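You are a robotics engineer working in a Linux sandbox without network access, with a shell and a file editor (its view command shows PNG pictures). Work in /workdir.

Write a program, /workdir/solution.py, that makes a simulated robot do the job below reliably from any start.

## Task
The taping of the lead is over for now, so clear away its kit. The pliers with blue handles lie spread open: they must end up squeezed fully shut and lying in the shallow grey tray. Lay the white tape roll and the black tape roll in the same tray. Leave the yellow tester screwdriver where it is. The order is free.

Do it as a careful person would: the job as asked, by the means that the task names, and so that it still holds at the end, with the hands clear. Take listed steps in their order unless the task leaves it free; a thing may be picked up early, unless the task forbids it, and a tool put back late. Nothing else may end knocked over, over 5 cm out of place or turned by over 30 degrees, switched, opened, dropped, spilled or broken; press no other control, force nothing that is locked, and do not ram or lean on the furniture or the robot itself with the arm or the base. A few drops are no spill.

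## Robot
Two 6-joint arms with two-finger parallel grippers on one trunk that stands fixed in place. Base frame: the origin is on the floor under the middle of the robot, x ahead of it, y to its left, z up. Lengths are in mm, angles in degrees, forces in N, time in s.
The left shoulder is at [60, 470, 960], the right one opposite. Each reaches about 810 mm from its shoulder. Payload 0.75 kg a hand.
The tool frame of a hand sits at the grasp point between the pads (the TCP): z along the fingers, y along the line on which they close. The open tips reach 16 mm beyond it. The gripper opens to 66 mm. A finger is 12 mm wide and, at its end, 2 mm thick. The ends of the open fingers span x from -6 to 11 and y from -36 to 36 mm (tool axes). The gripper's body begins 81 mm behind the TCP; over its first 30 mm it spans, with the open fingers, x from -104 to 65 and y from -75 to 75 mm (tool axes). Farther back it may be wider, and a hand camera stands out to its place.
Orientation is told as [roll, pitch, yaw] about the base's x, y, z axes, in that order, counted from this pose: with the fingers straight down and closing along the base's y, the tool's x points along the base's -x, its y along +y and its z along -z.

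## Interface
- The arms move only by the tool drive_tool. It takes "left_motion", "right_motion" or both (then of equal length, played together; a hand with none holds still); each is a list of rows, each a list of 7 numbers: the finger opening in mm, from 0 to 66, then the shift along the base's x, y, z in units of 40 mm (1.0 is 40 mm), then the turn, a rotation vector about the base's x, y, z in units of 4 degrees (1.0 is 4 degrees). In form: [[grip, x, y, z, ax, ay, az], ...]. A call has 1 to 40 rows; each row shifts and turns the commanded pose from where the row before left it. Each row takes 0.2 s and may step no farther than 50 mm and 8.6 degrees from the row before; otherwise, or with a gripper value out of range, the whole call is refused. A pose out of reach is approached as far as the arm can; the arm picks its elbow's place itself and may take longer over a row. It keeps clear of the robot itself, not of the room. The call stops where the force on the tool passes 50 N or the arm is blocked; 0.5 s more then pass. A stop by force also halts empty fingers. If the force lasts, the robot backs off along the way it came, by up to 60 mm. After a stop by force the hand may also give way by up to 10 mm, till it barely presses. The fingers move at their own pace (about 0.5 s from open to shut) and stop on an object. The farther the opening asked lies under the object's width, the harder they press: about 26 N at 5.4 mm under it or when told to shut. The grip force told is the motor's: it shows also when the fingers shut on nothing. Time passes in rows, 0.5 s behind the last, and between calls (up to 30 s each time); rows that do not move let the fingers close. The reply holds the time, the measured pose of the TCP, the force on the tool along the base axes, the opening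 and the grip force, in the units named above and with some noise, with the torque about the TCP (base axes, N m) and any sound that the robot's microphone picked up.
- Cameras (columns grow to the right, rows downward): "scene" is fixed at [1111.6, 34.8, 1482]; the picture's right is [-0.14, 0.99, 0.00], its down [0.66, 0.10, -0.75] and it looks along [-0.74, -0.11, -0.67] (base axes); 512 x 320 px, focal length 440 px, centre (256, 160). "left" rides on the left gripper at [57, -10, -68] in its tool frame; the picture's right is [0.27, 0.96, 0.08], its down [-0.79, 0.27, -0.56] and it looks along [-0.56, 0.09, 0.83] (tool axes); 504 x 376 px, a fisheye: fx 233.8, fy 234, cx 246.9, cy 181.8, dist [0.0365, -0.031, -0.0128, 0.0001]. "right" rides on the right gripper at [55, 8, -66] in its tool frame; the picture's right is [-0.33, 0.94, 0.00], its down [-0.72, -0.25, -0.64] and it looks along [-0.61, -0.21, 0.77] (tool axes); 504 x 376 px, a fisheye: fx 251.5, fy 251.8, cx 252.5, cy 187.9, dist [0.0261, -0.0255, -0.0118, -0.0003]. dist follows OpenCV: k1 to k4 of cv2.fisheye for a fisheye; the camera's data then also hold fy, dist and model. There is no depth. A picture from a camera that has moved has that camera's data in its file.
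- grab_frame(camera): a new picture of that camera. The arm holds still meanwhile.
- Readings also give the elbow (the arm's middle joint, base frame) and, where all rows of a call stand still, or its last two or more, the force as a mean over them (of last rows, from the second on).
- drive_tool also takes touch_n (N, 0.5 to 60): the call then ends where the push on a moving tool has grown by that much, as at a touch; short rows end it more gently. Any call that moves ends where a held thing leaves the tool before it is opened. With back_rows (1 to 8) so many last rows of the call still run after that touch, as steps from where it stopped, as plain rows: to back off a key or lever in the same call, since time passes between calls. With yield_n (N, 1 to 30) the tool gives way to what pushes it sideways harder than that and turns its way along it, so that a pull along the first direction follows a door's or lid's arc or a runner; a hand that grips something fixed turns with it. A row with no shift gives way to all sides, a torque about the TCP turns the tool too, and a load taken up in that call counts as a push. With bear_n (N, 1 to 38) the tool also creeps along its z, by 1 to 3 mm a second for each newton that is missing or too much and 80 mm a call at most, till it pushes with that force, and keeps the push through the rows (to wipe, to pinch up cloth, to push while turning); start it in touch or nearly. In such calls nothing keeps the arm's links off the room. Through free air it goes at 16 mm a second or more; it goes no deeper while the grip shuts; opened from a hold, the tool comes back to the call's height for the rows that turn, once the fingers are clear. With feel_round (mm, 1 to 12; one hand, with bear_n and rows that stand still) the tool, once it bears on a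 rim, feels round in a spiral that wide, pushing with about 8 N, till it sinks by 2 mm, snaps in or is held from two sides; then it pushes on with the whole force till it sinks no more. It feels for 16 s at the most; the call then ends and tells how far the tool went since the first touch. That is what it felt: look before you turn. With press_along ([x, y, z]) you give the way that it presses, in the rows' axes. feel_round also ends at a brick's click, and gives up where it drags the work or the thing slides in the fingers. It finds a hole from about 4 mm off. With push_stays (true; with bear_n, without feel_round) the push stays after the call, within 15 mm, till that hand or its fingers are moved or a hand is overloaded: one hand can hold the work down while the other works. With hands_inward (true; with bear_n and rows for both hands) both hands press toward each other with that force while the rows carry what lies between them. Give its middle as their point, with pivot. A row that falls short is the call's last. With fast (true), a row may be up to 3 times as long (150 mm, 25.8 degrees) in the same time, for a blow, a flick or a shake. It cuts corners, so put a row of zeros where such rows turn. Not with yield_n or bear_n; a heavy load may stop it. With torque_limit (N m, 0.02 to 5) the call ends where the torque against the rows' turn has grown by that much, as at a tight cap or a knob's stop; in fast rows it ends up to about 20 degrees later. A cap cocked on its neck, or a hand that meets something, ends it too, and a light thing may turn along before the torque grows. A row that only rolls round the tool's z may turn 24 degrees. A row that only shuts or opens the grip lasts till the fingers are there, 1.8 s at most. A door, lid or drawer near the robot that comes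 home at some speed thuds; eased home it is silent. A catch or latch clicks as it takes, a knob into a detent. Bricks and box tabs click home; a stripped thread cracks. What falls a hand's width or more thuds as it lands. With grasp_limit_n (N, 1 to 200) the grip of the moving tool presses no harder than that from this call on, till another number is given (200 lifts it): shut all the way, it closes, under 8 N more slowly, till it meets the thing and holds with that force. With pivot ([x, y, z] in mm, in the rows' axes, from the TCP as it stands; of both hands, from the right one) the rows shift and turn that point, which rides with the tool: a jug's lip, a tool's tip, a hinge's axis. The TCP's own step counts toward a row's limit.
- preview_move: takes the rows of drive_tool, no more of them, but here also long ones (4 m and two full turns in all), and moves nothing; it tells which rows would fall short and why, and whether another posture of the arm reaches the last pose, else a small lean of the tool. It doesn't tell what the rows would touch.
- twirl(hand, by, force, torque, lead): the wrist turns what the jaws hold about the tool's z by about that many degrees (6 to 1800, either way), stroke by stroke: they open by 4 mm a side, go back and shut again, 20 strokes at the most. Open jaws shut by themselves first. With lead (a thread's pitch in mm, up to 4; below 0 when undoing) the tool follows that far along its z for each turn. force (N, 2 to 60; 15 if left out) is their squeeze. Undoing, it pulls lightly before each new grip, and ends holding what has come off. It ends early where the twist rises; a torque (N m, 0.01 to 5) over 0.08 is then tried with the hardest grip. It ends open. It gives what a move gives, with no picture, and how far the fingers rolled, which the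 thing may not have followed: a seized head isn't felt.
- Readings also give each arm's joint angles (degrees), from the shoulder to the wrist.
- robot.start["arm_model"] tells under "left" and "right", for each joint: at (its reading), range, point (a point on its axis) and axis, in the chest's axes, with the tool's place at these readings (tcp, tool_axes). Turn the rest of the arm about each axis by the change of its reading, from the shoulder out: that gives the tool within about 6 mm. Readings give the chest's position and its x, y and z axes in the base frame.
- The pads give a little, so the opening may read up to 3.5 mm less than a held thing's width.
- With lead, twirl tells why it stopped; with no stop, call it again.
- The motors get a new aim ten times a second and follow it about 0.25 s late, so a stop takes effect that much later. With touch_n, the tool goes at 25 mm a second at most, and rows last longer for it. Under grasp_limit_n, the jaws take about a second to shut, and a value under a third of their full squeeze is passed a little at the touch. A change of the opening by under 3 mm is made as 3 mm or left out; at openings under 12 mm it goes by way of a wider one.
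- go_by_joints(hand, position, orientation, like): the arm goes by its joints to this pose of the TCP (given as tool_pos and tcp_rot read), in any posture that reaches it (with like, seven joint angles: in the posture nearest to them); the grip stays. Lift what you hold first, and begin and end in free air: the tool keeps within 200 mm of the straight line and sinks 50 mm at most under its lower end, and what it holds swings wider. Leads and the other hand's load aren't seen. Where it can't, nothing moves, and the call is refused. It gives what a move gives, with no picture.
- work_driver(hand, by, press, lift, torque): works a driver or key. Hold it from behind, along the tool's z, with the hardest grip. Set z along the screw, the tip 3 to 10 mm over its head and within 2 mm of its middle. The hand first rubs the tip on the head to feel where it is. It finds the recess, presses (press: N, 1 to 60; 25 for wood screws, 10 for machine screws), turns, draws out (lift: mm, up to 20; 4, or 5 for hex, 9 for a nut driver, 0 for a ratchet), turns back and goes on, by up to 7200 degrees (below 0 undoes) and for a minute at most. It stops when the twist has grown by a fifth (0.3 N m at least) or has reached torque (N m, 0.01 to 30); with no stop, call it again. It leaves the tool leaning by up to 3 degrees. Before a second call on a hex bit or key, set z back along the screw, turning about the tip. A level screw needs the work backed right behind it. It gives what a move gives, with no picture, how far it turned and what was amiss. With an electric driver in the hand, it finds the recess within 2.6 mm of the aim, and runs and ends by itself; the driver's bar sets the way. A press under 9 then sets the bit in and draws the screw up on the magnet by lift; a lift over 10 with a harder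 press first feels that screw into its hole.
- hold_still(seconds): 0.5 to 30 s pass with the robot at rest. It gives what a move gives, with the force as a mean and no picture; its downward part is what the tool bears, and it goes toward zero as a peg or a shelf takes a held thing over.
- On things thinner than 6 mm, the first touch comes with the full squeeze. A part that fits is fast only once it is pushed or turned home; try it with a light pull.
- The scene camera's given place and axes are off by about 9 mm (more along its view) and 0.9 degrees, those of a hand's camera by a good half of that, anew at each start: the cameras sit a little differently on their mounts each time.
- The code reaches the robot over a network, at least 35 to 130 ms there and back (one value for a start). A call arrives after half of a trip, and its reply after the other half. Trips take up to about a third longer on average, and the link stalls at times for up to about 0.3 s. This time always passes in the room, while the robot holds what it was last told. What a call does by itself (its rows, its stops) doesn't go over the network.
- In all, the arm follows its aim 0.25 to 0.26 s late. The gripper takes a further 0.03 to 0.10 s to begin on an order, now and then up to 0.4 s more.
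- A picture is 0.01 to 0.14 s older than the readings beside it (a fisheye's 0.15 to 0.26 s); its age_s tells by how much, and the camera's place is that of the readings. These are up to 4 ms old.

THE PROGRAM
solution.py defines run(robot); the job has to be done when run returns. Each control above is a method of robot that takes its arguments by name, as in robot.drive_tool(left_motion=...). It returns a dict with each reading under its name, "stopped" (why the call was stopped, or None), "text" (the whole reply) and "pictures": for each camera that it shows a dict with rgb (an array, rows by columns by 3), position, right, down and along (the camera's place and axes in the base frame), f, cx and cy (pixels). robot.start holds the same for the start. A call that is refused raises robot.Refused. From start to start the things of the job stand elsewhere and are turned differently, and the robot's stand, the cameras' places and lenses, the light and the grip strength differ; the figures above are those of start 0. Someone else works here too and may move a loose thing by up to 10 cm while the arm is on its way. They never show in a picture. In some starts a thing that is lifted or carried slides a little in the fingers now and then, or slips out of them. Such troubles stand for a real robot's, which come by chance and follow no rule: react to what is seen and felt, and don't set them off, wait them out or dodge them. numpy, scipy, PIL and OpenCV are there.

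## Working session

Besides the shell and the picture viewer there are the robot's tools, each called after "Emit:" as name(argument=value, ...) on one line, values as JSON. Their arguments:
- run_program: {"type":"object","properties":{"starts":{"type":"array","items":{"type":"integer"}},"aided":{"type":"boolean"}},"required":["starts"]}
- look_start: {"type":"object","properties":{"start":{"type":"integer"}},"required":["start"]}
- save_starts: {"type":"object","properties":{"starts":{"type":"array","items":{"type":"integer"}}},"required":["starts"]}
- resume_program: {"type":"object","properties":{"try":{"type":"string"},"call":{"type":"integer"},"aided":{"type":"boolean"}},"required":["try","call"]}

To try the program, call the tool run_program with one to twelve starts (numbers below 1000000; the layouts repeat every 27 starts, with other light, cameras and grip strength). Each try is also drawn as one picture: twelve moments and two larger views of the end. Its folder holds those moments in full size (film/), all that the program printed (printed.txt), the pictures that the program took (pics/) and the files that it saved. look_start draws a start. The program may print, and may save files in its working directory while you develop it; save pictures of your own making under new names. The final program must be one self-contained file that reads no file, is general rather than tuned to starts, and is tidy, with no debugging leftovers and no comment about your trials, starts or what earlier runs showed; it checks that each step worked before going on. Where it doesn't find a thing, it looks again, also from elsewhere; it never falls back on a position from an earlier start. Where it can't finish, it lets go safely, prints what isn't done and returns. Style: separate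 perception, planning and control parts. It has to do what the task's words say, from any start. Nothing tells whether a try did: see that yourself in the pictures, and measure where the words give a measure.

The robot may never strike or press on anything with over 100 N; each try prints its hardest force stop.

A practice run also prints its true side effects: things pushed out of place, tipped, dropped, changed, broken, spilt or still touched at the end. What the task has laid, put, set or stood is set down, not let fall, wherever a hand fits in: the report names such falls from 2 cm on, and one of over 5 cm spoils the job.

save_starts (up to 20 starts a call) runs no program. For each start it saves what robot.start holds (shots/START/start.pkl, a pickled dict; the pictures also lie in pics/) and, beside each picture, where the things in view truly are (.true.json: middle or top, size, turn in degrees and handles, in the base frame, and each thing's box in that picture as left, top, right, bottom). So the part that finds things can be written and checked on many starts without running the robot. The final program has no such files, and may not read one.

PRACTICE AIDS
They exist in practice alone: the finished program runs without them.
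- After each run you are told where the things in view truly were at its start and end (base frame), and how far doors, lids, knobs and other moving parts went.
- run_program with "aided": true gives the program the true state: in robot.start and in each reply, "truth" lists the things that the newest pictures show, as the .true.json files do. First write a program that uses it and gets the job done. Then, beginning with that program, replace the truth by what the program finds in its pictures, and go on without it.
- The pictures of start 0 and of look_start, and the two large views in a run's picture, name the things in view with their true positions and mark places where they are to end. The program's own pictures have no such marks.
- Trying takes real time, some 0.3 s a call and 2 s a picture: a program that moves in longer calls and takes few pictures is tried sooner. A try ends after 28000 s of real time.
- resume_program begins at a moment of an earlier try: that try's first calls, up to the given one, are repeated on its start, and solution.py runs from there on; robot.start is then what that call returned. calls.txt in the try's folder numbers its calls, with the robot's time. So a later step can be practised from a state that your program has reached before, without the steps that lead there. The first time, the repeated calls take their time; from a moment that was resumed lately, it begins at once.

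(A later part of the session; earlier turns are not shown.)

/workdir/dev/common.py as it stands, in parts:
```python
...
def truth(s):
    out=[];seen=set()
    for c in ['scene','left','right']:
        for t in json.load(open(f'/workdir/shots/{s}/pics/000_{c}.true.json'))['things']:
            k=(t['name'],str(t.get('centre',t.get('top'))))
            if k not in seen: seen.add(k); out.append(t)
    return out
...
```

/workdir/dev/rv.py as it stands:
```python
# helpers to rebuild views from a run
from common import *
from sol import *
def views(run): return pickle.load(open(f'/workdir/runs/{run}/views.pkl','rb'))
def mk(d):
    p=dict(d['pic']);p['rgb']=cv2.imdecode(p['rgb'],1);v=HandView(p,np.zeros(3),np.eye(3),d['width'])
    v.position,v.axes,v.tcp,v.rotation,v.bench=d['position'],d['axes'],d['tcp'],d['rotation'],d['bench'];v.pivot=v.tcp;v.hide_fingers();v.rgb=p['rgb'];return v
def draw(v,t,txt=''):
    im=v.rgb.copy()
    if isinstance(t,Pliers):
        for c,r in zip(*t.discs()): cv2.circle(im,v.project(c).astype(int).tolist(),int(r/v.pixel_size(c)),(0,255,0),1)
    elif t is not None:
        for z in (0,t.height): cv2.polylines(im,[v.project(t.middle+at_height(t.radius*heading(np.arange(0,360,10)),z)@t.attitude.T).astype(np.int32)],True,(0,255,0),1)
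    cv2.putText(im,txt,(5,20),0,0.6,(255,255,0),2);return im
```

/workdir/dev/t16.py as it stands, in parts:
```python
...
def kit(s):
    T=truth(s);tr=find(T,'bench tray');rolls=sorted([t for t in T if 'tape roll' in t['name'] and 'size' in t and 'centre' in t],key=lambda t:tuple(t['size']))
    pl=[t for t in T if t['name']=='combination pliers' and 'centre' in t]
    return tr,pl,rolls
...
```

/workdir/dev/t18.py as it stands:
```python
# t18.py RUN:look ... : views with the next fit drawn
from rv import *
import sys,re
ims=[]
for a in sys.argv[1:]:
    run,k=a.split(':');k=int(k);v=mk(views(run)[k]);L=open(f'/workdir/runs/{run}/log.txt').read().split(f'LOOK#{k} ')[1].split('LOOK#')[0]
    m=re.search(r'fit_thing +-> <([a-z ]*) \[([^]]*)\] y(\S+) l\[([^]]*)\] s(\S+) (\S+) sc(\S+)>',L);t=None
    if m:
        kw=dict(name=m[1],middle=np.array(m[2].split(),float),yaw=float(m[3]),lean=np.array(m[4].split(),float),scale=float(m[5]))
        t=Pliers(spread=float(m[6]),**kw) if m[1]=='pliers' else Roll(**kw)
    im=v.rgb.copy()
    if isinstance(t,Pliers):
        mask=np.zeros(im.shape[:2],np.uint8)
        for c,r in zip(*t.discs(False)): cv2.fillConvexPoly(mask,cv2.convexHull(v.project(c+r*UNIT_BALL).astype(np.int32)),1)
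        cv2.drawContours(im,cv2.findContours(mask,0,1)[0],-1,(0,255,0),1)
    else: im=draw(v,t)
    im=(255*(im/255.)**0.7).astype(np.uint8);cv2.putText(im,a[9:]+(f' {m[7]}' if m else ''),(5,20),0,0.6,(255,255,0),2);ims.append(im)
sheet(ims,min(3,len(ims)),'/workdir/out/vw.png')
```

Emit:
run_program(starts=[100201,200302,300403,400504,500605,600706,700807,800908])

```text
start 100201: the program ran to its end; ended at 217 s after 160 calls; force stops 0; side effects: none; picture: runs/014_start100201/film.png
truly, at the start (base frame, mm): pliers handle middle [560.0, -268.0, 825.0], turned to 25.0 degrees (shut 0.0, open 32.0); combination pliers middle [520.0, -295.0, 825.0], turned -60.0 degrees; bench tray top [430.0, -69.0, 820.0], turned -87.0 degrees; insulating tape roll middle [300.0, 165.0, 826.0], turned 53.0 degrees; insulating tape roll middle [446.0, 189.0, 826.0], turned 157.0 degrees; bench tray middle [430.0, -69.0, 828.0], turned -87.0 degrees; light bulb middle [631.0, 171.0, 845.0], turned -117.0 degrees; socket one switch middle [544.0, 357.0, 889.0], turned to -22.0 degrees (shut -22.0, open 22.0); hand lamp holder middle [683.0, 137.0, 837.0], turned -117.0 degrees; socket two switch middle [535.0, 444.0, 889.0], turned to -22.0 degrees (shut -22.0, open 22.0)
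truly, at the end (base frame, mm): pliers handle middle [423.0, -83.0, 828.0], turned to 0.0 degrees (shut 0.0, open 32.0); combination pliers middle [427.0, -106.0, 828.0], turned 29.0 degrees; bench tray top [430.0, -70.0, 820.0], turned -86.0 degrees; insulating tape roll middle [362.0, -33.0, 829.0], turned 156.0 degrees; insulating tape roll middle [437.0, -19.0, 829.0], turned 111.0 degrees; battery tester slider middle [306.0, 598.0, 845.0], slid to 0.0 (shut 0.0, open 13.0); battery tester middle [327.0, 635.0, 831.0], turned -84.0 degrees; bulb holder switch middle [525.0, 542.0, 889.0], turned to -22.0 degrees (shut -22.0, open 22.0); socket two switch middle [535.0, 444.0, 889.0], turned to -22.0 degrees (shut -22.0, open 22.0); blackened bulb middle [601.0, 550.0, 951.0], turned -84.0 degrees; socket one switch middle [544.0, 357.0, 889.0], turned to -22.0 degrees (shut -22.0, open 22.0)
truly, parts that move: pliers handle turns from 0 (shut) to 32 (open) degrees: 25 at the start, -0 to 25 on the way, 0 at the end; socket one switch turns from -22 (shut) to 22 (open) degrees: -22 at the start, -22 to -22 on the way, -22 at the end; socket two switch turns from -22 (shut) to 22 (open) degrees: -22 at the start, -22 to -22 on the way, -22 at the end; battery tester slider slides from 0 (shut) to 13 (open) mm: 0 at the start, 0 to 0 on the way, 0 at the end; bulb holder switch turns from -22 (shut) to 22 (open) degrees: -22 at the start, -22 to -22 on the way, -22 at the end; main breaker turns from -32 (shut) to 32 (open) degrees: 32 at the start, 32 to 32 on the way, 32 at the end
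The shut pliers and both rolls lie in the tray.
t 217.2 looks 27

start 200302: the program ran to its end; ended at 261 s after 175 calls; force stops 0; side effects: none; picture: runs/014_start200302/film.png
truly, at the start (base frame, mm): pliers handle middle [339.0, -298.0, 704.0], turned to 25.0 degrees (shut 0.0, open 32.0); combination pliers middle [296.0, -311.0, 704.0], turned -78.0 degrees; bench tray top [378.0, 77.0, 700.0], turned -107.0 degrees; insulating tape roll middle [353.0, 252.0, 705.0], turned -136.0 degrees; insulating tape roll middle [387.0, 324.0, 705.0], turned -86.0 degrees; bench tray middle [378.0, 77.0, 708.0], turned -107.0 degrees; light bulb middle [609.0, 187.0, 723.0], turned -130.0 degrees; hand lamp holder middle [650.0, 146.0, 716.0], turned -130.0 degrees; socket one switch middle [568.0, 376.0, 759.0], turned to -22.0 degrees (shut -22.0, open 22.0)
truly, at the end (base frame, mm): pliers handle middle [373.0, 54.0, 707.0], turned to 0.0 degrees (shut 0.0, open 32.0); combination pliers middle [378.0, 76.0, 707.0], turned -173.0 degrees; bench tray top [378.0, 77.0, 700.0], turned -107.0 degrees; insulating tape roll middle [418.0, 7.0, 708.0], turned 102.0 degrees; insulating tape roll middle [349.0, 132.0, 708.0], turned 158.0 degrees; socket one switch middle [568.0, 376.0, 759.0], turned to -22.0 degrees (shut -22.0, open 22.0)
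truly, parts that move: pliers handle turns from 0 (shut) to 32 (open) degrees: 25 at the start, -0 to 25 on the way, 0 at the end; socket one switch turns from -22 (shut) to 22 (open) degrees: -22 at the start, -22 to -22 on the way, -22 at the end; socket two switch turns from -22 (shut) to 22 (open) degrees: -22 at the start, -22 to -22 on the way, -22 at the end; bulb holder switch turns from -22 (shut) to 22 (open) degrees: -22 at the start, -22 to -22 on the way, -22 at the end; third parts chest drawer slides from 0 (shut) to 438 (open) mm: 0 at the start, 0 to 0 on the way, 0 at the end; main breaker turns from -32 (shut) to 32 (open) degrees: 32 at the start, 32 to 32 on the way, 32 at the end; battery tester slider slides from 0 (shut) to 12 (open) mm: 0 at the start, 0 to 0 on the way, 0 at the end
The shut pliers and both rolls lie in the tray.
t 261.3 looks 31

start 300403: the program ran to its end; ended at 219 s after 162 calls; force stops 0; side effects: none; picture: runs/014_start300403/film.png
truly, at the start (base frame, mm): pliers handle middle [479.0, -352.0, 692.0], turned to 25.0 degrees (shut 0.0, open 32.0); combination pliers middle [439.0, -373.0, 692.0], turned -67.0 degrees; bench tray top [341.0, -64.0, 688.0], turned 96.0 degrees; insulating tape roll middle [366.0, 147.0, 693.0], turned 16.0 degrees; insulating tape roll middle [427.0, 254.0, 693.0], turned 114.0 degrees; bench tray middle [341.0, -64.0, 695.0], turned 96.0 degrees; light bulb middle [565.0, 158.0, 711.0], turned -121.0 degrees; hand lamp holder middle [612.0, 124.0, 704.0], turned -121.0 degrees; socket one switch middle [494.0, 339.0, 746.0], turned to -22.0 degrees (shut -22.0, open 22.0)
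truly, at the end (base frame, mm): pliers handle middle [332.0, -87.0, 695.0], turned to 0.0 degrees (shut 0.0, open 32.0); combination pliers middle [334.0, -109.0, 695.0], turned 25.0 degrees; bench tray top [338.0, -64.0, 688.0], turned 96.0 degrees; insulating tape roll middle [356.0, -14.0, 696.0], turned -24.0 degrees; insulating tape roll middle [281.0, -29.0, 696.0], turned 36.0 degrees; battery tester slider middle [282.0, 578.0, 708.0], slid to 0.0 (shut 0.0, open 12.0); blackened bulb middle [557.0, 517.0, 803.0], turned -87.0 degrees; bulb holder switch middle [486.0, 514.0, 746.0], turned to -22.0 degrees (shut -22.0, open 22.0); battery tester middle [305.0, 612.0, 697.0], turned -87.0 degrees; socket two switch middle [490.0, 422.0, 746.0], turned to -22.0 degrees (shut -22.0, open 22.0); socket one switch middle [494.0, 339.0, 746.0], turned to -22.0 degrees (shut -22.0, open 22.0)
truly, parts that move: pliers handle turns from 0 (shut) to 32 (open) degrees: 25 at the start, -0 to 25 on the way, 0 at the end; socket one switch turns from -22 (shut) to 22 (open) degrees: -22 at the start, -22 to -22 on the way, -22 at the end; battery tester slider slides from 0 (shut) to 12 (open) mm: 0 at the start, 0 to 0 on the way, 0 at the end; bulb holder switch turns from -22 (shut) to 22 (open) degrees: -22 at the start, -22 to -22 on the way, -22 at the end; socket two switch turns from -22 (shut) to 22 (open) degrees: -22 at the start, -22 to -22 on the way, -22 at the end; main breaker turns from -32 (shut) to 32 (open) degrees: 32 at the start, 32 to 32 on the way, 32 at the end
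The shut pliers and both rolls lie in the tray.
t 218.7 looks 29

start 400504: the program ran to its end; ended at 300 s after 209 calls; force stops 0; side effects: none; picture: runs/014_start400504/film.png
truly, at the start (base frame, mm): pliers handle middle [394.0, -144.0, 787.0], turned to 25.0 degrees (shut 0.0, open 32.0); combination pliers middle [350.0, -132.0, 787.0], turned -110.0 degrees; bench tray top [382.0, 105.0, 783.0], turned -97.0 degrees; insulating tape roll middle [400.0, 276.0, 788.0], turned 41.0 degrees; insulating tape roll middle [380.0, 361.0, 788.0], turned 61.0 degrees; bench tray middle [382.0, 105.0, 791.0], turned -97.0 degrees; light bulb middle [576.0, 324.0, 806.0], turned -122.0 degrees; hand lamp holder middle [622.0, 289.0, 799.0], turned -122.0 degrees; socket one switch middle [509.0, 505.0, 849.0], turned to -22.0 degrees (shut -22.0, open 22.0); socket two switch middle [507.0, 587.0, 849.0], turned to -22.0 degrees (shut -22.0, open 22.0)
truly, at the end (base frame, mm): pliers handle middle [379.0, 113.0, 790.0], turned to 0.0 degrees (shut 0.0, open 32.0); combination pliers middle [382.0, 91.0, 790.0], turned 28.0 degrees; bench tray top [385.0, 106.0, 783.0], turned -97.0 degrees; insulating tape roll middle [422.0, 50.0, 791.0], turned 23.0 degrees; insulating tape roll middle [326.0, 152.0, 791.0], turned -2.0 degrees; socket one switch middle [509.0, 505.0, 849.0], turned to -22.0 degrees (shut -22.0, open 22.0); battery tester slider middle [304.0, 747.0, 807.0], slid to 0.0 (shut 0.0, open 12.0); blackened bulb middle [576.0, 680.0, 907.0], turned -89.0 degrees; battery tester middle [327.0, 780.0, 793.0], turned -89.0 degrees; light bulb middle [576.0, 324.0, 806.0], turned -122.0 degrees
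truly, parts that move: pliers handle turns from 0 (shut) to 32 (open) degrees: 25 at the start, -0 to 25 on the way, 0 at the end; socket one switch turns from -22 (shut) to 22 (open) degrees: -22 at the start, -22 to -22 on the way, -22 at the end; socket two switch turns from -22 (shut) to 22 (open) degrees: -22 at the start, -22 to -22 on the way, -22 at the end; battery tester slider slides from 0 (shut) to 12 (open) mm: 0 at the start, 0 to 0 on the way, 0 at the end; bulb holder switch turns from -22 (shut) to 22 (open) degrees: -22 at the start, -22 to -22 on the way, -22 at the end; main breaker turns from -32 (shut) to 32 (open) degrees: 32 at the start, 32 to 32 on the way, 32 at the end
pliers: the fingers didn't come to rest beside it
pliers: the fingers didn't come to rest beside it
The shut pliers and both rolls lie in the tray.
t 299.5 looks 36

start 500605: the program ran to its end; ended at 248 s after 182 calls; force stops 0; side effects: none; picture: runs/014_start500605/film.png
truly, at the start (base frame, mm): pliers handle middle [294.0, -334.0, 828.0], turned to 25.0 degrees (shut 0.0, open 32.0); combination pliers middle [322.0, -295.0, 828.0], turned 139.0 degrees; bench tray top [418.0, -67.0, 824.0], turned -87.0 degrees; insulating tape roll middle [447.0, 163.0, 829.0], turned 9.0 degrees; insulating tape roll middle [440.0, 296.0, 829.0], turned -55.0 degrees; bench tray middle [418.0, -67.0, 832.0], turned -87.0 degrees; light bulb middle [645.0, 143.0, 848.0], turned -126.0 degrees; hand lamp holder middle [692.0, 101.0, 841.0], turned -126.0 degrees; socket one switch middle [587.0, 342.0, 893.0], turned to -22.0 degrees (shut -22.0, open 22.0)
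truly, at the end (base frame, mm): pliers handle middle [419.0, -57.0, 831.0], turned to 0.0 degrees (shut 0.0, open 32.0); combination pliers middle [428.0, -79.0, 831.0], turned 43.0 degrees; bench tray top [415.0, -65.0, 824.0], turned -87.0 degrees; insulating tape roll middle [382.0, -14.0, 832.0], turned -24.0 degrees; insulating tape roll middle [343.0, -56.0, 832.0], turned -47.0 degrees; socket one switch middle [587.0, 342.0, 893.0], turned to -22.0 degrees (shut -22.0, open 22.0)
truly, parts that move: pliers handle turns from 0 (shut) to 32 (open) degrees: 25 at the start, -0 to 25 on the way, 0 at the end; socket one switch turns from -22 (shut) to 22 (open) degrees: -22 at the start, -22 to -22 on the way, -22 at the end; battery tester slider slides from 0 (shut) to 13 (open) mm: 0 at the start, 0 to 0 on the way, 0 at the end; bulb holder switch turns from -22 (shut) to 22 (open) degrees: -22 at the start, -22 to -22 on the way, -22 at the end; socket two switch turns from -22 (shut) to 22 (open) degrees: -22 at the start, -22 to -22 on the way, -22 at the end; main breaker turns from -32 (shut) to 32 (open) degrees: 32 at the start, 32 to 32 on the way, 32 at the end
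The shut pliers and both rolls lie in the tray.
t 247.9 looks 33

start 600706: the program ran to its end; ended at 438 s after 303 calls; force stops 0; side effects: none; picture: runs/014_start600706/film.png
truly, at the start (base frame, mm): pliers handle middle [366.0, -326.0, 772.0], turned to 25.0 degrees (shut 0.0, open 32.0); combination pliers middle [343.0, -364.0, 773.0], turned -35.0 degrees; bench tray top [461.0, -100.0, 768.0], turned -168.0 degrees; insulating tape roll middle [330.0, 145.0, 774.0], turned -45.0 degrees; insulating tape roll middle [464.0, 58.0, 774.0], turned -102.0 degrees; bench tray middle [461.0, -100.0, 776.0], turned -168.0 degrees; light bulb middle [587.0, 130.0, 791.0], turned -121.0 degrees; socket one switch middle [517.0, 307.0, 834.0], turned to -22.0 degrees (shut -22.0, open 22.0); hand lamp holder middle [633.0, 96.0, 784.0], turned -121.0 degrees
truly, at the end (base frame, mm): pliers handle middle [483.0, -106.0, 775.0], turned to 0.0 degrees (shut 0.0, open 32.0); combination pliers middle [467.0, -92.0, 776.0], turned -114.0 degrees; bench tray top [462.0, -100.0, 768.0], turned -167.0 degrees; insulating tape roll middle [522.0, -144.0, 777.0], turned 179.0 degrees; insulating tape roll middle [415.0, -46.0, 777.0], turned -84.0 degrees
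truly, parts that move: pliers handle turns from 0 (shut) to 32 (open) degrees: 25 at the start, -0 to 25 on the way, 0 at the end; socket one switch turns from -22 (shut) to 22 (open) degrees: -22 at the start, -22 to -22 on the way, -22 at the end; battery tester slider slides from 0 (shut) to 12 (open) mm: 0 at the start, 0 to 0 on the way, 0 at the end; main breaker turns from -32 (shut) to 32 (open) degrees: 32 at the start, 32 to 32 on the way, 32 at the end; socket two switch turns from -22 (shut) to 22 (open) degrees: -22 at the start, -22 to -22 on the way, -22 at the end; bulb holder switch turns from -22 (shut) to 22 (open) degrees: -22 at the start, -22 to -22 on the way, -22 at the end
The shut pliers and both rolls lie in the tray.
t 437.8 looks 54

start 700807: the program ran to its end; ended at 230 s after 173 calls; force stops 0; side effects: none; picture: runs/014_start700807/film.png
truly, at the start (base frame, mm): pliers handle middle [240.0, -389.0, 757.0], turned to 25.0 degrees (shut 0.0, open 32.0); combination pliers middle [288.0, -381.0, 757.0], turned 96.0 degrees; bench tray top [434.0, -158.0, 753.0], turned -107.0 degrees; insulating tape roll middle [324.0, 19.0, 758.0], turned 74.0 degrees; insulating tape roll middle [424.0, 151.0, 758.0], turned 95.0 degrees; bench tray middle [434.0, -158.0, 761.0], turned -107.0 degrees; light bulb middle [592.0, 58.0, 777.0], turned -129.0 degrees; hand lamp holder middle [637.0, 14.0, 770.0], turned -129.0 degrees
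truly, at the end (base frame, mm): pliers handle middle [426.0, -137.0, 760.0], turned to 0.0 degrees (shut 0.0, open 32.0); combination pliers middle [427.0, -161.0, 760.0], turned 22.0 degrees; bench tray top [441.0, -152.0, 752.0], turned -107.0 degrees; insulating tape roll middle [473.0, -218.0, 761.0], turned 61.0 degrees; insulating tape roll middle [390.0, -100.0, 761.0], turned 168.0 degrees
truly, parts that move: pliers handle turns from 0 (shut) to 32 (open) degrees: 25 at the start, -0 to 25 on the way, 0 at the end; battery tester slider slides from 0 (shut) to 13 (open) mm: 0 at the start, 0 to 0 on the way, 0 at the end; bulb holder switch turns from -22 (shut) to 22 (open) degrees: -22 at the start, -22 to -22 on the way, -22 at the end; socket one switch turns from -22 (shut) to 22 (open) degrees: -22 at the start, -22 to -22 on the way, -22 at the end; socket two switch turns from -22 (shut) to 22 (open) degrees: -22 at the start, -22 to -22 on the way, -22 at the end; main breaker turns from -32 (shut) to 32 (open) degrees: 32 at the start, 32 to 32 on the way, 32 at the end
The shut pliers and both rolls lie in the tray.
t 230.4 looks 32

start 800908: the program ran to its end; ended at 234 s after 169 calls; force stops 0; side effects: none; picture: runs/014_start800908/film.png
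truly, at the start (base frame, mm): pliers handle middle [477.0, -302.0, 784.0], turned to 25.0 degrees (shut 0.0, open 32.0); combination pliers middle [437.0, -322.0, 784.0], turned -69.0 degrees; bench tray top [485.0, -45.0, 780.0], turned 98.0 degrees; insulating tape roll middle [340.0, 115.0, 785.0], turned -120.0 degrees; insulating tape roll middle [465.0, 281.0, 785.0], turned -36.0 degrees; bench tray middle [485.0, -45.0, 788.0], turned 98.0 degrees; light bulb middle [636.0, 188.0, 803.0], turned -116.0 degrees; socket one switch middle [551.0, 363.0, 846.0], turned to -22.0 degrees (shut -22.0, open 22.0); hand lamp holder middle [686.0, 158.0, 796.0], turned -116.0 degrees
truly, at the end (base frame, mm): pliers handle middle [486.0, -66.0, 787.0], turned to 0.0 degrees (shut 0.0, open 32.0); combination pliers middle [488.0, -88.0, 787.0], turned 27.0 degrees; bench tray top [483.0, -45.0, 780.0], turned 98.0 degrees; insulating tape roll middle [423.0, -7.0, 788.0], turned -48.0 degrees; insulating tape roll middle [485.0, -8.0, 788.0], turned -92.0 degrees
truly, parts that move: pliers handle turns from 0 (shut) to 32 (open) degrees: 25 at the start, -0 to 25 on the way, 0 at the end; socket one switch turns from -22 (shut) to 22 (open) degrees: -22 at the start, -22 to -22 on the way, -22 at the end; battery tester slider slides from 0 (shut) to 12 (open) mm: 0 at the start, 0 to 0 on the way, 0 at the end; bulb holder switch turns from -22 (shut) to 22 (open) degrees: -22 at the start, -22 to -22 on the way, -22 at the end; socket two switch turns from -22 (shut) to 22 (open) degrees: -22 at the start, -22 to -22 on the way, -22 at the end; main breaker turns from -32 (shut) to 32 (open) degrees: 32 at the start, 32 to 32 on the way, 32 at the end
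The shut pliers and both rolls lie in the tray.
t 234.3 looks 30
```

```bash
cd /workdir/dev && export OMP_NUM_THREADS=1 OPENBLAS_NUM_THREADS=1 && python sm.py '014_*' | cut -c10-400; grep 'fit_tray\|check_tray\| stow \|lower' ../runs/014_start600706/log.txt | awk '{ if ($2=="fit_tray") printf "%s ", $1"["$5$6","$7"]"$(NF-2)$(NF-1); else print "\n"$1,$2,$3,$(NF-1)}' | grep -v '^$' | cut -c1-330 | sed -n '1,24p'
```

```text
100201 [22s Pr c2.6 p0] L0.2 L0.4 [95s Wl c1.5 p-10] L0.3 L2.4 [158s Bl c5.2 p-20] L1.5 L-2.0
200302 [25s Pr c14.7 p25 k-3] L1.4 L4.9 [126s Wl c0.9 p-10] L-1.5 L-0.9 [197s Bl c0.3 p-5] L-1.3 L1.3
300403 [24s Pr c1.9 p0] L0.7 L0.5 [99s Wl c0.1 p-5] L-2.3 L0.7 [158s Bl c0.1 p0] L-2.0 L-0.5
400504 [31s Pr c9.8 p25 flip] L5.4 **54s#5 the fingers didn't come to r** [62s Pr c6.0 p25 flip] L5.5 **84s#9 the fingers didn't come to r** [92s Pr c8.6 p25 flip] L2.1 L2.9 [176s Wl c0.4 p0] L-0.6 L-2.1 [240s Bl c0.1 p0] L-0.7 L-1.1
500605 [23s Pr c0.5 p0] L0.7 L0.3 [121s Wl c2.2 p-10] L0.8 L-0.1 [183s Bl c5.5 p-15] L-0.1 L1.9
600706 [24s Pr c8.3 p20] L0.6 L-3.8 [106s Wr c11.9 p-30] L1.1 L15.7 L10.2 [230s Wl c8.1 p0 relay] L1.5 L0.6 [294s Wr c0.5 p-5] L0.6 L-0.2 [378s Bl c1.5 p-15] L0.9 L1.7
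700807 [24s Pr c1.4 p15] L-0.9 L3.4 [93s Wr c0.0 p0] L0.1 L-1.5 [160s Bl c8.4 p-30] L1.5 L-1.5
800908 [32s Pr c16.5 p-5] L-0.8 L3.5 [105s Wl c3.1 p-10] L-0.4 L2.3 [171s Bl c8.2 p-20] L0.0 L-1.1
13.9[[464.6,-112.6]sc0.90n4> 20.7[[463.8,-114.2]sc0.00n1> 24.1[[464.8,-114.9]sc0.73n2> 
46.8 lower right 0.6
51.5[[461.1,-112.9]sc0.00n1> 55.7[[460.9,-113.2]sc0.00n1> 60.1[[460.5,-107.5]sc0.00n2> 65.1[[463.,-106.8]sc0.77n4> 
79.0 lower right -3.8
92.2[[463.6,-111.]sc0.84n4> 
92.2 check_tray right None
92.2 stow pliers None
103.5[[459.2,-109.1]sc0.00n3> 106.5[[461.9,-109.2]sc0.86n2> 119.6[[460.9,-110.9]sc0.77n3> 122.7[[459.8,-112.8]sc0.57n2> 
141.8 lower right 1.1
146.2[[459.8,-112.8]sc0.00n0> 150.3[[460.7,-109.1]sc0.50n2> 157.8[[464.7,-102.3]sc0.77n3> 162.2[[474.3,-107.1]sc0.76n2> 165.2[[478.2,-108.]sc0.74n2> 
174.1 lower right 15.7
199.1 lower right 10.2
208.7[[466.,-106.3]sc0.84n4> 
208.7 check_tray right None
208.7 stow white None
219.0[[463.1,-104.1]sc0.00n3> 222.2[[466.1,-105.6]sc0.83n2> 227.2[[460.3,-105.7]sc0.00n3> 229.5[[462.,-103.5]sc0.80n3> 
249.4 lower left 1.5
271.3 lower left 0.6
274.9 stow white None
291.4[[460.8,-108.6]sc0.77n4> 294.3[[461.3,-109.5]sc0.74n4> 
317.8 lower right 0.6
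322.2[[462.,-107.8]sc0.00n0> 328.1[[463.5,-106.5]sc0.64n2> 334.9[[463.5,-106.6]sc0.82n3> 340.8[[465.3,-106.6]sc0.00n1> 
354.5 lower right -0.2
362.4[[462.8,-109.2]sc0.86n4> 
```

```bash
cd /workdir/dev && export OMP_NUM_THREADS=1 OPENBLAS_NUM_THREADS=1 && cat > t22.py <<'EOF'
from common import *
import re,sys
from t16 import kit
for d in sorted(glob.glob('/workdir/runs/'+sys.argv[1])):
    s=int(d.split('start')[-1]);L=s%27
    for k in (L,L+27,L+54):
        tr,pl,ro=kit(k)
        if tr and pl and len(ro)==2: break
    h=[t for t in truth(k) if t['name']=='pliers handle'][0];y=np.radians(pl[0]['yaw']+12.5)
    T={'pliers':np.array(h['pivot'][:2])+41*np.array([np.cos(y),np.sin(y)]),'white':ro[0]['centre'][:2],'black':ro[1]['centre'][:2]};o={};done=set()
    for l in open(d+'/log.txt'):
        m=re.search(r'fit_thing +-> <(\w+)[ a-z]* \[([^]]*)\].* sc(\S+)>',l)
        if m and m[1] not in done and float(m[3])>0.58: o.setdefault(m[1],[]).append(round(np.linalg.norm(np.array(m[2].split(),float)[:2]-T[m[1]])));cur=m[1]
        if ' lower ' in l: done.add(cur)
    big={k:v for k,v in o.items() if max(v)>30 or np.ptp(v)>18}
    if big: print(s,big)
EOF
python t22.py '01[124]_*'; grep -c . ../runs/014_start600706/log.txt; grep 'LOOK#' ../runs/014_start600706/log.txt | awk '$1>145 && $1<200 {printf "%s %s  ",$1,$2}'; python t18.py 014_start600706:16 014_start600706:20 014_start600706:21
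```

```text
16 {'white': [547, 567, 2, 3, 4, 3]}
482
146.2 LOOK#18  150.3 LOOK#19  157.8 LOOK#20  162.2 LOOK#21  165.2 LOOK#22  175.6 LOOK#23  179.4 LOOK#24  183.3 LOOK#25  187.2 LOOK#26  
```

View /workdir/out/vw.png

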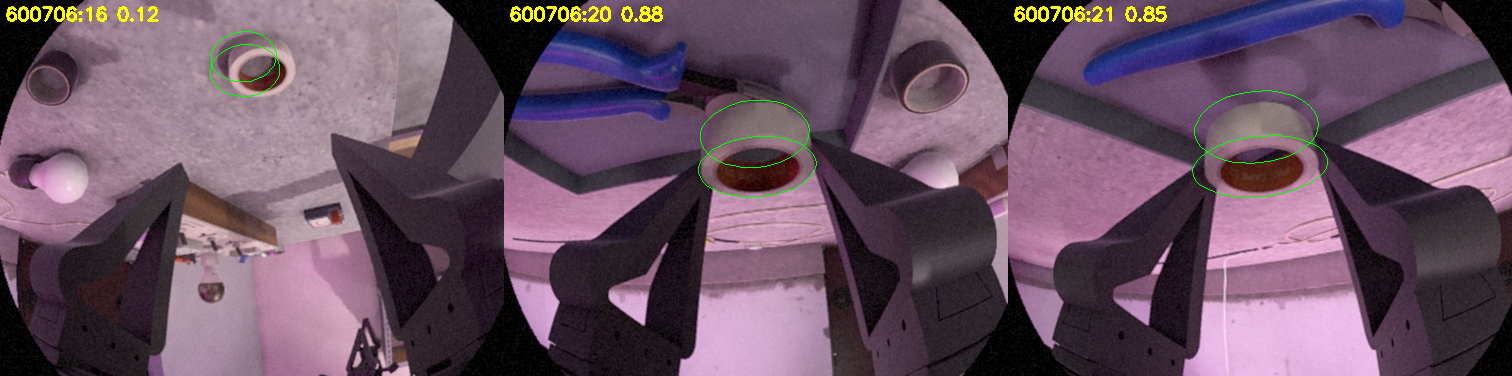

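```bash
cd /workdir/dev && export OMP_NUM_THREADS=1 OPENBLAS_NUM_THREADS=1 && python t18.py 013_start27:24 013_start27:25 013_start27:26; grep ' carry ' ../runs/014_start600706/log.txt | cut -c1-110 | head -3; awk '$1>=150 && $1<=193' ../runs/013_start27/log.txt | grep 'fit_tray\| \. l' | sed 's/  */ /g;s/,//g' | cut -c1-110 | tail -32
```

```text
  67.0 carry  right -> (<hold [13.9  0.1 16.5] [ 3.3  0.2 19.5]> <pliers [477.  -85.6 768.6] y246.5 l[0. 0.] s
 166.9 carry  right -> (<hold [12.9 -1.4 14.8] [  0.4   0.1 -31.3]> <white roll [ 535.8 -151.6  763.2] y356.3 
 188.6 carry  right -> (<hold [12.9 -1.4 14.8] [  0.4   0.1 -31.3]> <white roll [332.3 140.4 759.5] y80.0 l[0.
 150.6 . l 7 [441.2 93.8 840.1] [-1.8 -3.4 5.7] [16.6 -17.7 -2.9] 48.6 
 152.0 . l 3 [441.3 94.3 841.3] [-2.0 -3.3 5.6] [11.9 -11.7 -3.2] 65.6 
 153.3 . l 4 [442.4 93.6 867.8] [-1.9 -3.0 5.6] [-1.1 0.5 -8.4] 65.6 
 154.9 . l 3 [443.0 93.9 868.8] [-1.9 -3.1 5.1] [3.7 -3.5 -6.1] 0.0 
 156.1 . l 3 [443.0 93.9 868.8] [-1.9 -3.1 5.1] [4.1 -3.3 -6.2] 0.0 
 157.8 . l 5 [443.5 93.6 904.7] [-2.0 -3.2 5.2] [-0.2 0.5 -9.6] 0.0 
 160.9 . l 13 [393.1 95.9 1014.5] [-3.1 0.3 -46.7] [-0.3 0.8 -8.5] 66.0 
 160.9 fit_tray -> <tray [528.4 -4.4 784. ] y3.4 [253.8 213. ] sc0.76 n4> 0.1s
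 164.0 . l 6 [449.9 112.6 952.5] [-2.3 0.4 -41.5] [-18.0 15.0 -3.1] 66.0 
 164.0 fit_tray -> <tray [526.6 -6.7 782.4] y3.8 [253.8 213. ] sc0.69 n4> 0.1s
 169.1 . l 12 [440.5 68.5 951.1] [-2.4 -4.4 1.7] [-9.5 10.8 -1.8] 66.0 
 171.1 . l 7 [440.6 71.3 884.6] [-2.1 -4.1 1.1] [3.0 -4.1 5.2] 66.0 
 173.4 . l 6 [440.4 70.7 832.5] [-1.8 -3.5 1.5] [2.3 -3.7 5.3] 66.0 
 174.7 . l 1 [441.3 71.2 829.6] [-1.9 -3.5 1.6] [2.6 -3.6 6.0] 66.0 
 175.4 . l 1 [441.5 71.3 824.7] [-1.8 -3.5 1.6] [1.7 -1.5 4.7] 66.0 
 176.2 . l 1 [442.1 70.8 821.9] [-2.1 -3.7 1.6] [3.9 -3.6 5.7] 66.0 
 177.2 . l 1 [443.2 71.5 818.1] [-2.0 -3.8 1.5] [-0.5 -0.2 4.3] 66.0 
 178.0 . l 1 [443.5 72.4 815.1] [-1.7 -3.8 1.2] [1.7 -1.0 5.7] 66.0 
 178.8 . l 1 [443.7 72.1 811.4] [-1.7 -3.9 1.2] [2.7 -2.7 5.9] 66.0 
 179.6 . l 1 [442.5 71.9 807.7] [-1.8 -3.5 1.1] [-0.2 -0.3 5.1] 66.0 
 180.4 . l 1 [442.4 71.9 804.8] [-1.7 -3.4 1.1] [-2.5 1.6 5.8] 66.0 
 181.2 . l 1 [442.3 71.8 803.4] [-1.7 -3.4 1.0] [-8.2 8.0 7.0] 66.0 
 181.9 . l 1 [442.7 71.4 803.3] [-1.8 -3.4 0.9] [-7.2 7.3 8.2] 65.6 
 182.7 . l 1 [443.3 70.3 803.1] [-2.0 -3.7 0.9] [-3.3 2.1 10.4] 65.6 
 183.5 . l 1 [443.6 70.1 803.1] [-2.1 -3.7 0.9] [5.5 -4.2 5.9] 65.6 
 189.5 . l 3 [444.7 70.1 803.2] [-2.4 -3.9 1.2] [13.9 -14.9 7.0] 52.7 
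 191.3 . l 6 [440.4 75.0 824.2] [-1.1 -2.7 0.7] [2.8 -2.2 -13.9] 52.7 
 192.7 . l 4 [445.5 70.3 839.4] [-2.3 -4.0 1.1] [13.4 -13.0 -9.7] 53.0 
 192.7 fit_tray -> <tray [533.3 -3.2 785.4] y-0.0 [253.8 213. ] sc0.61 n3> 0.1s
```

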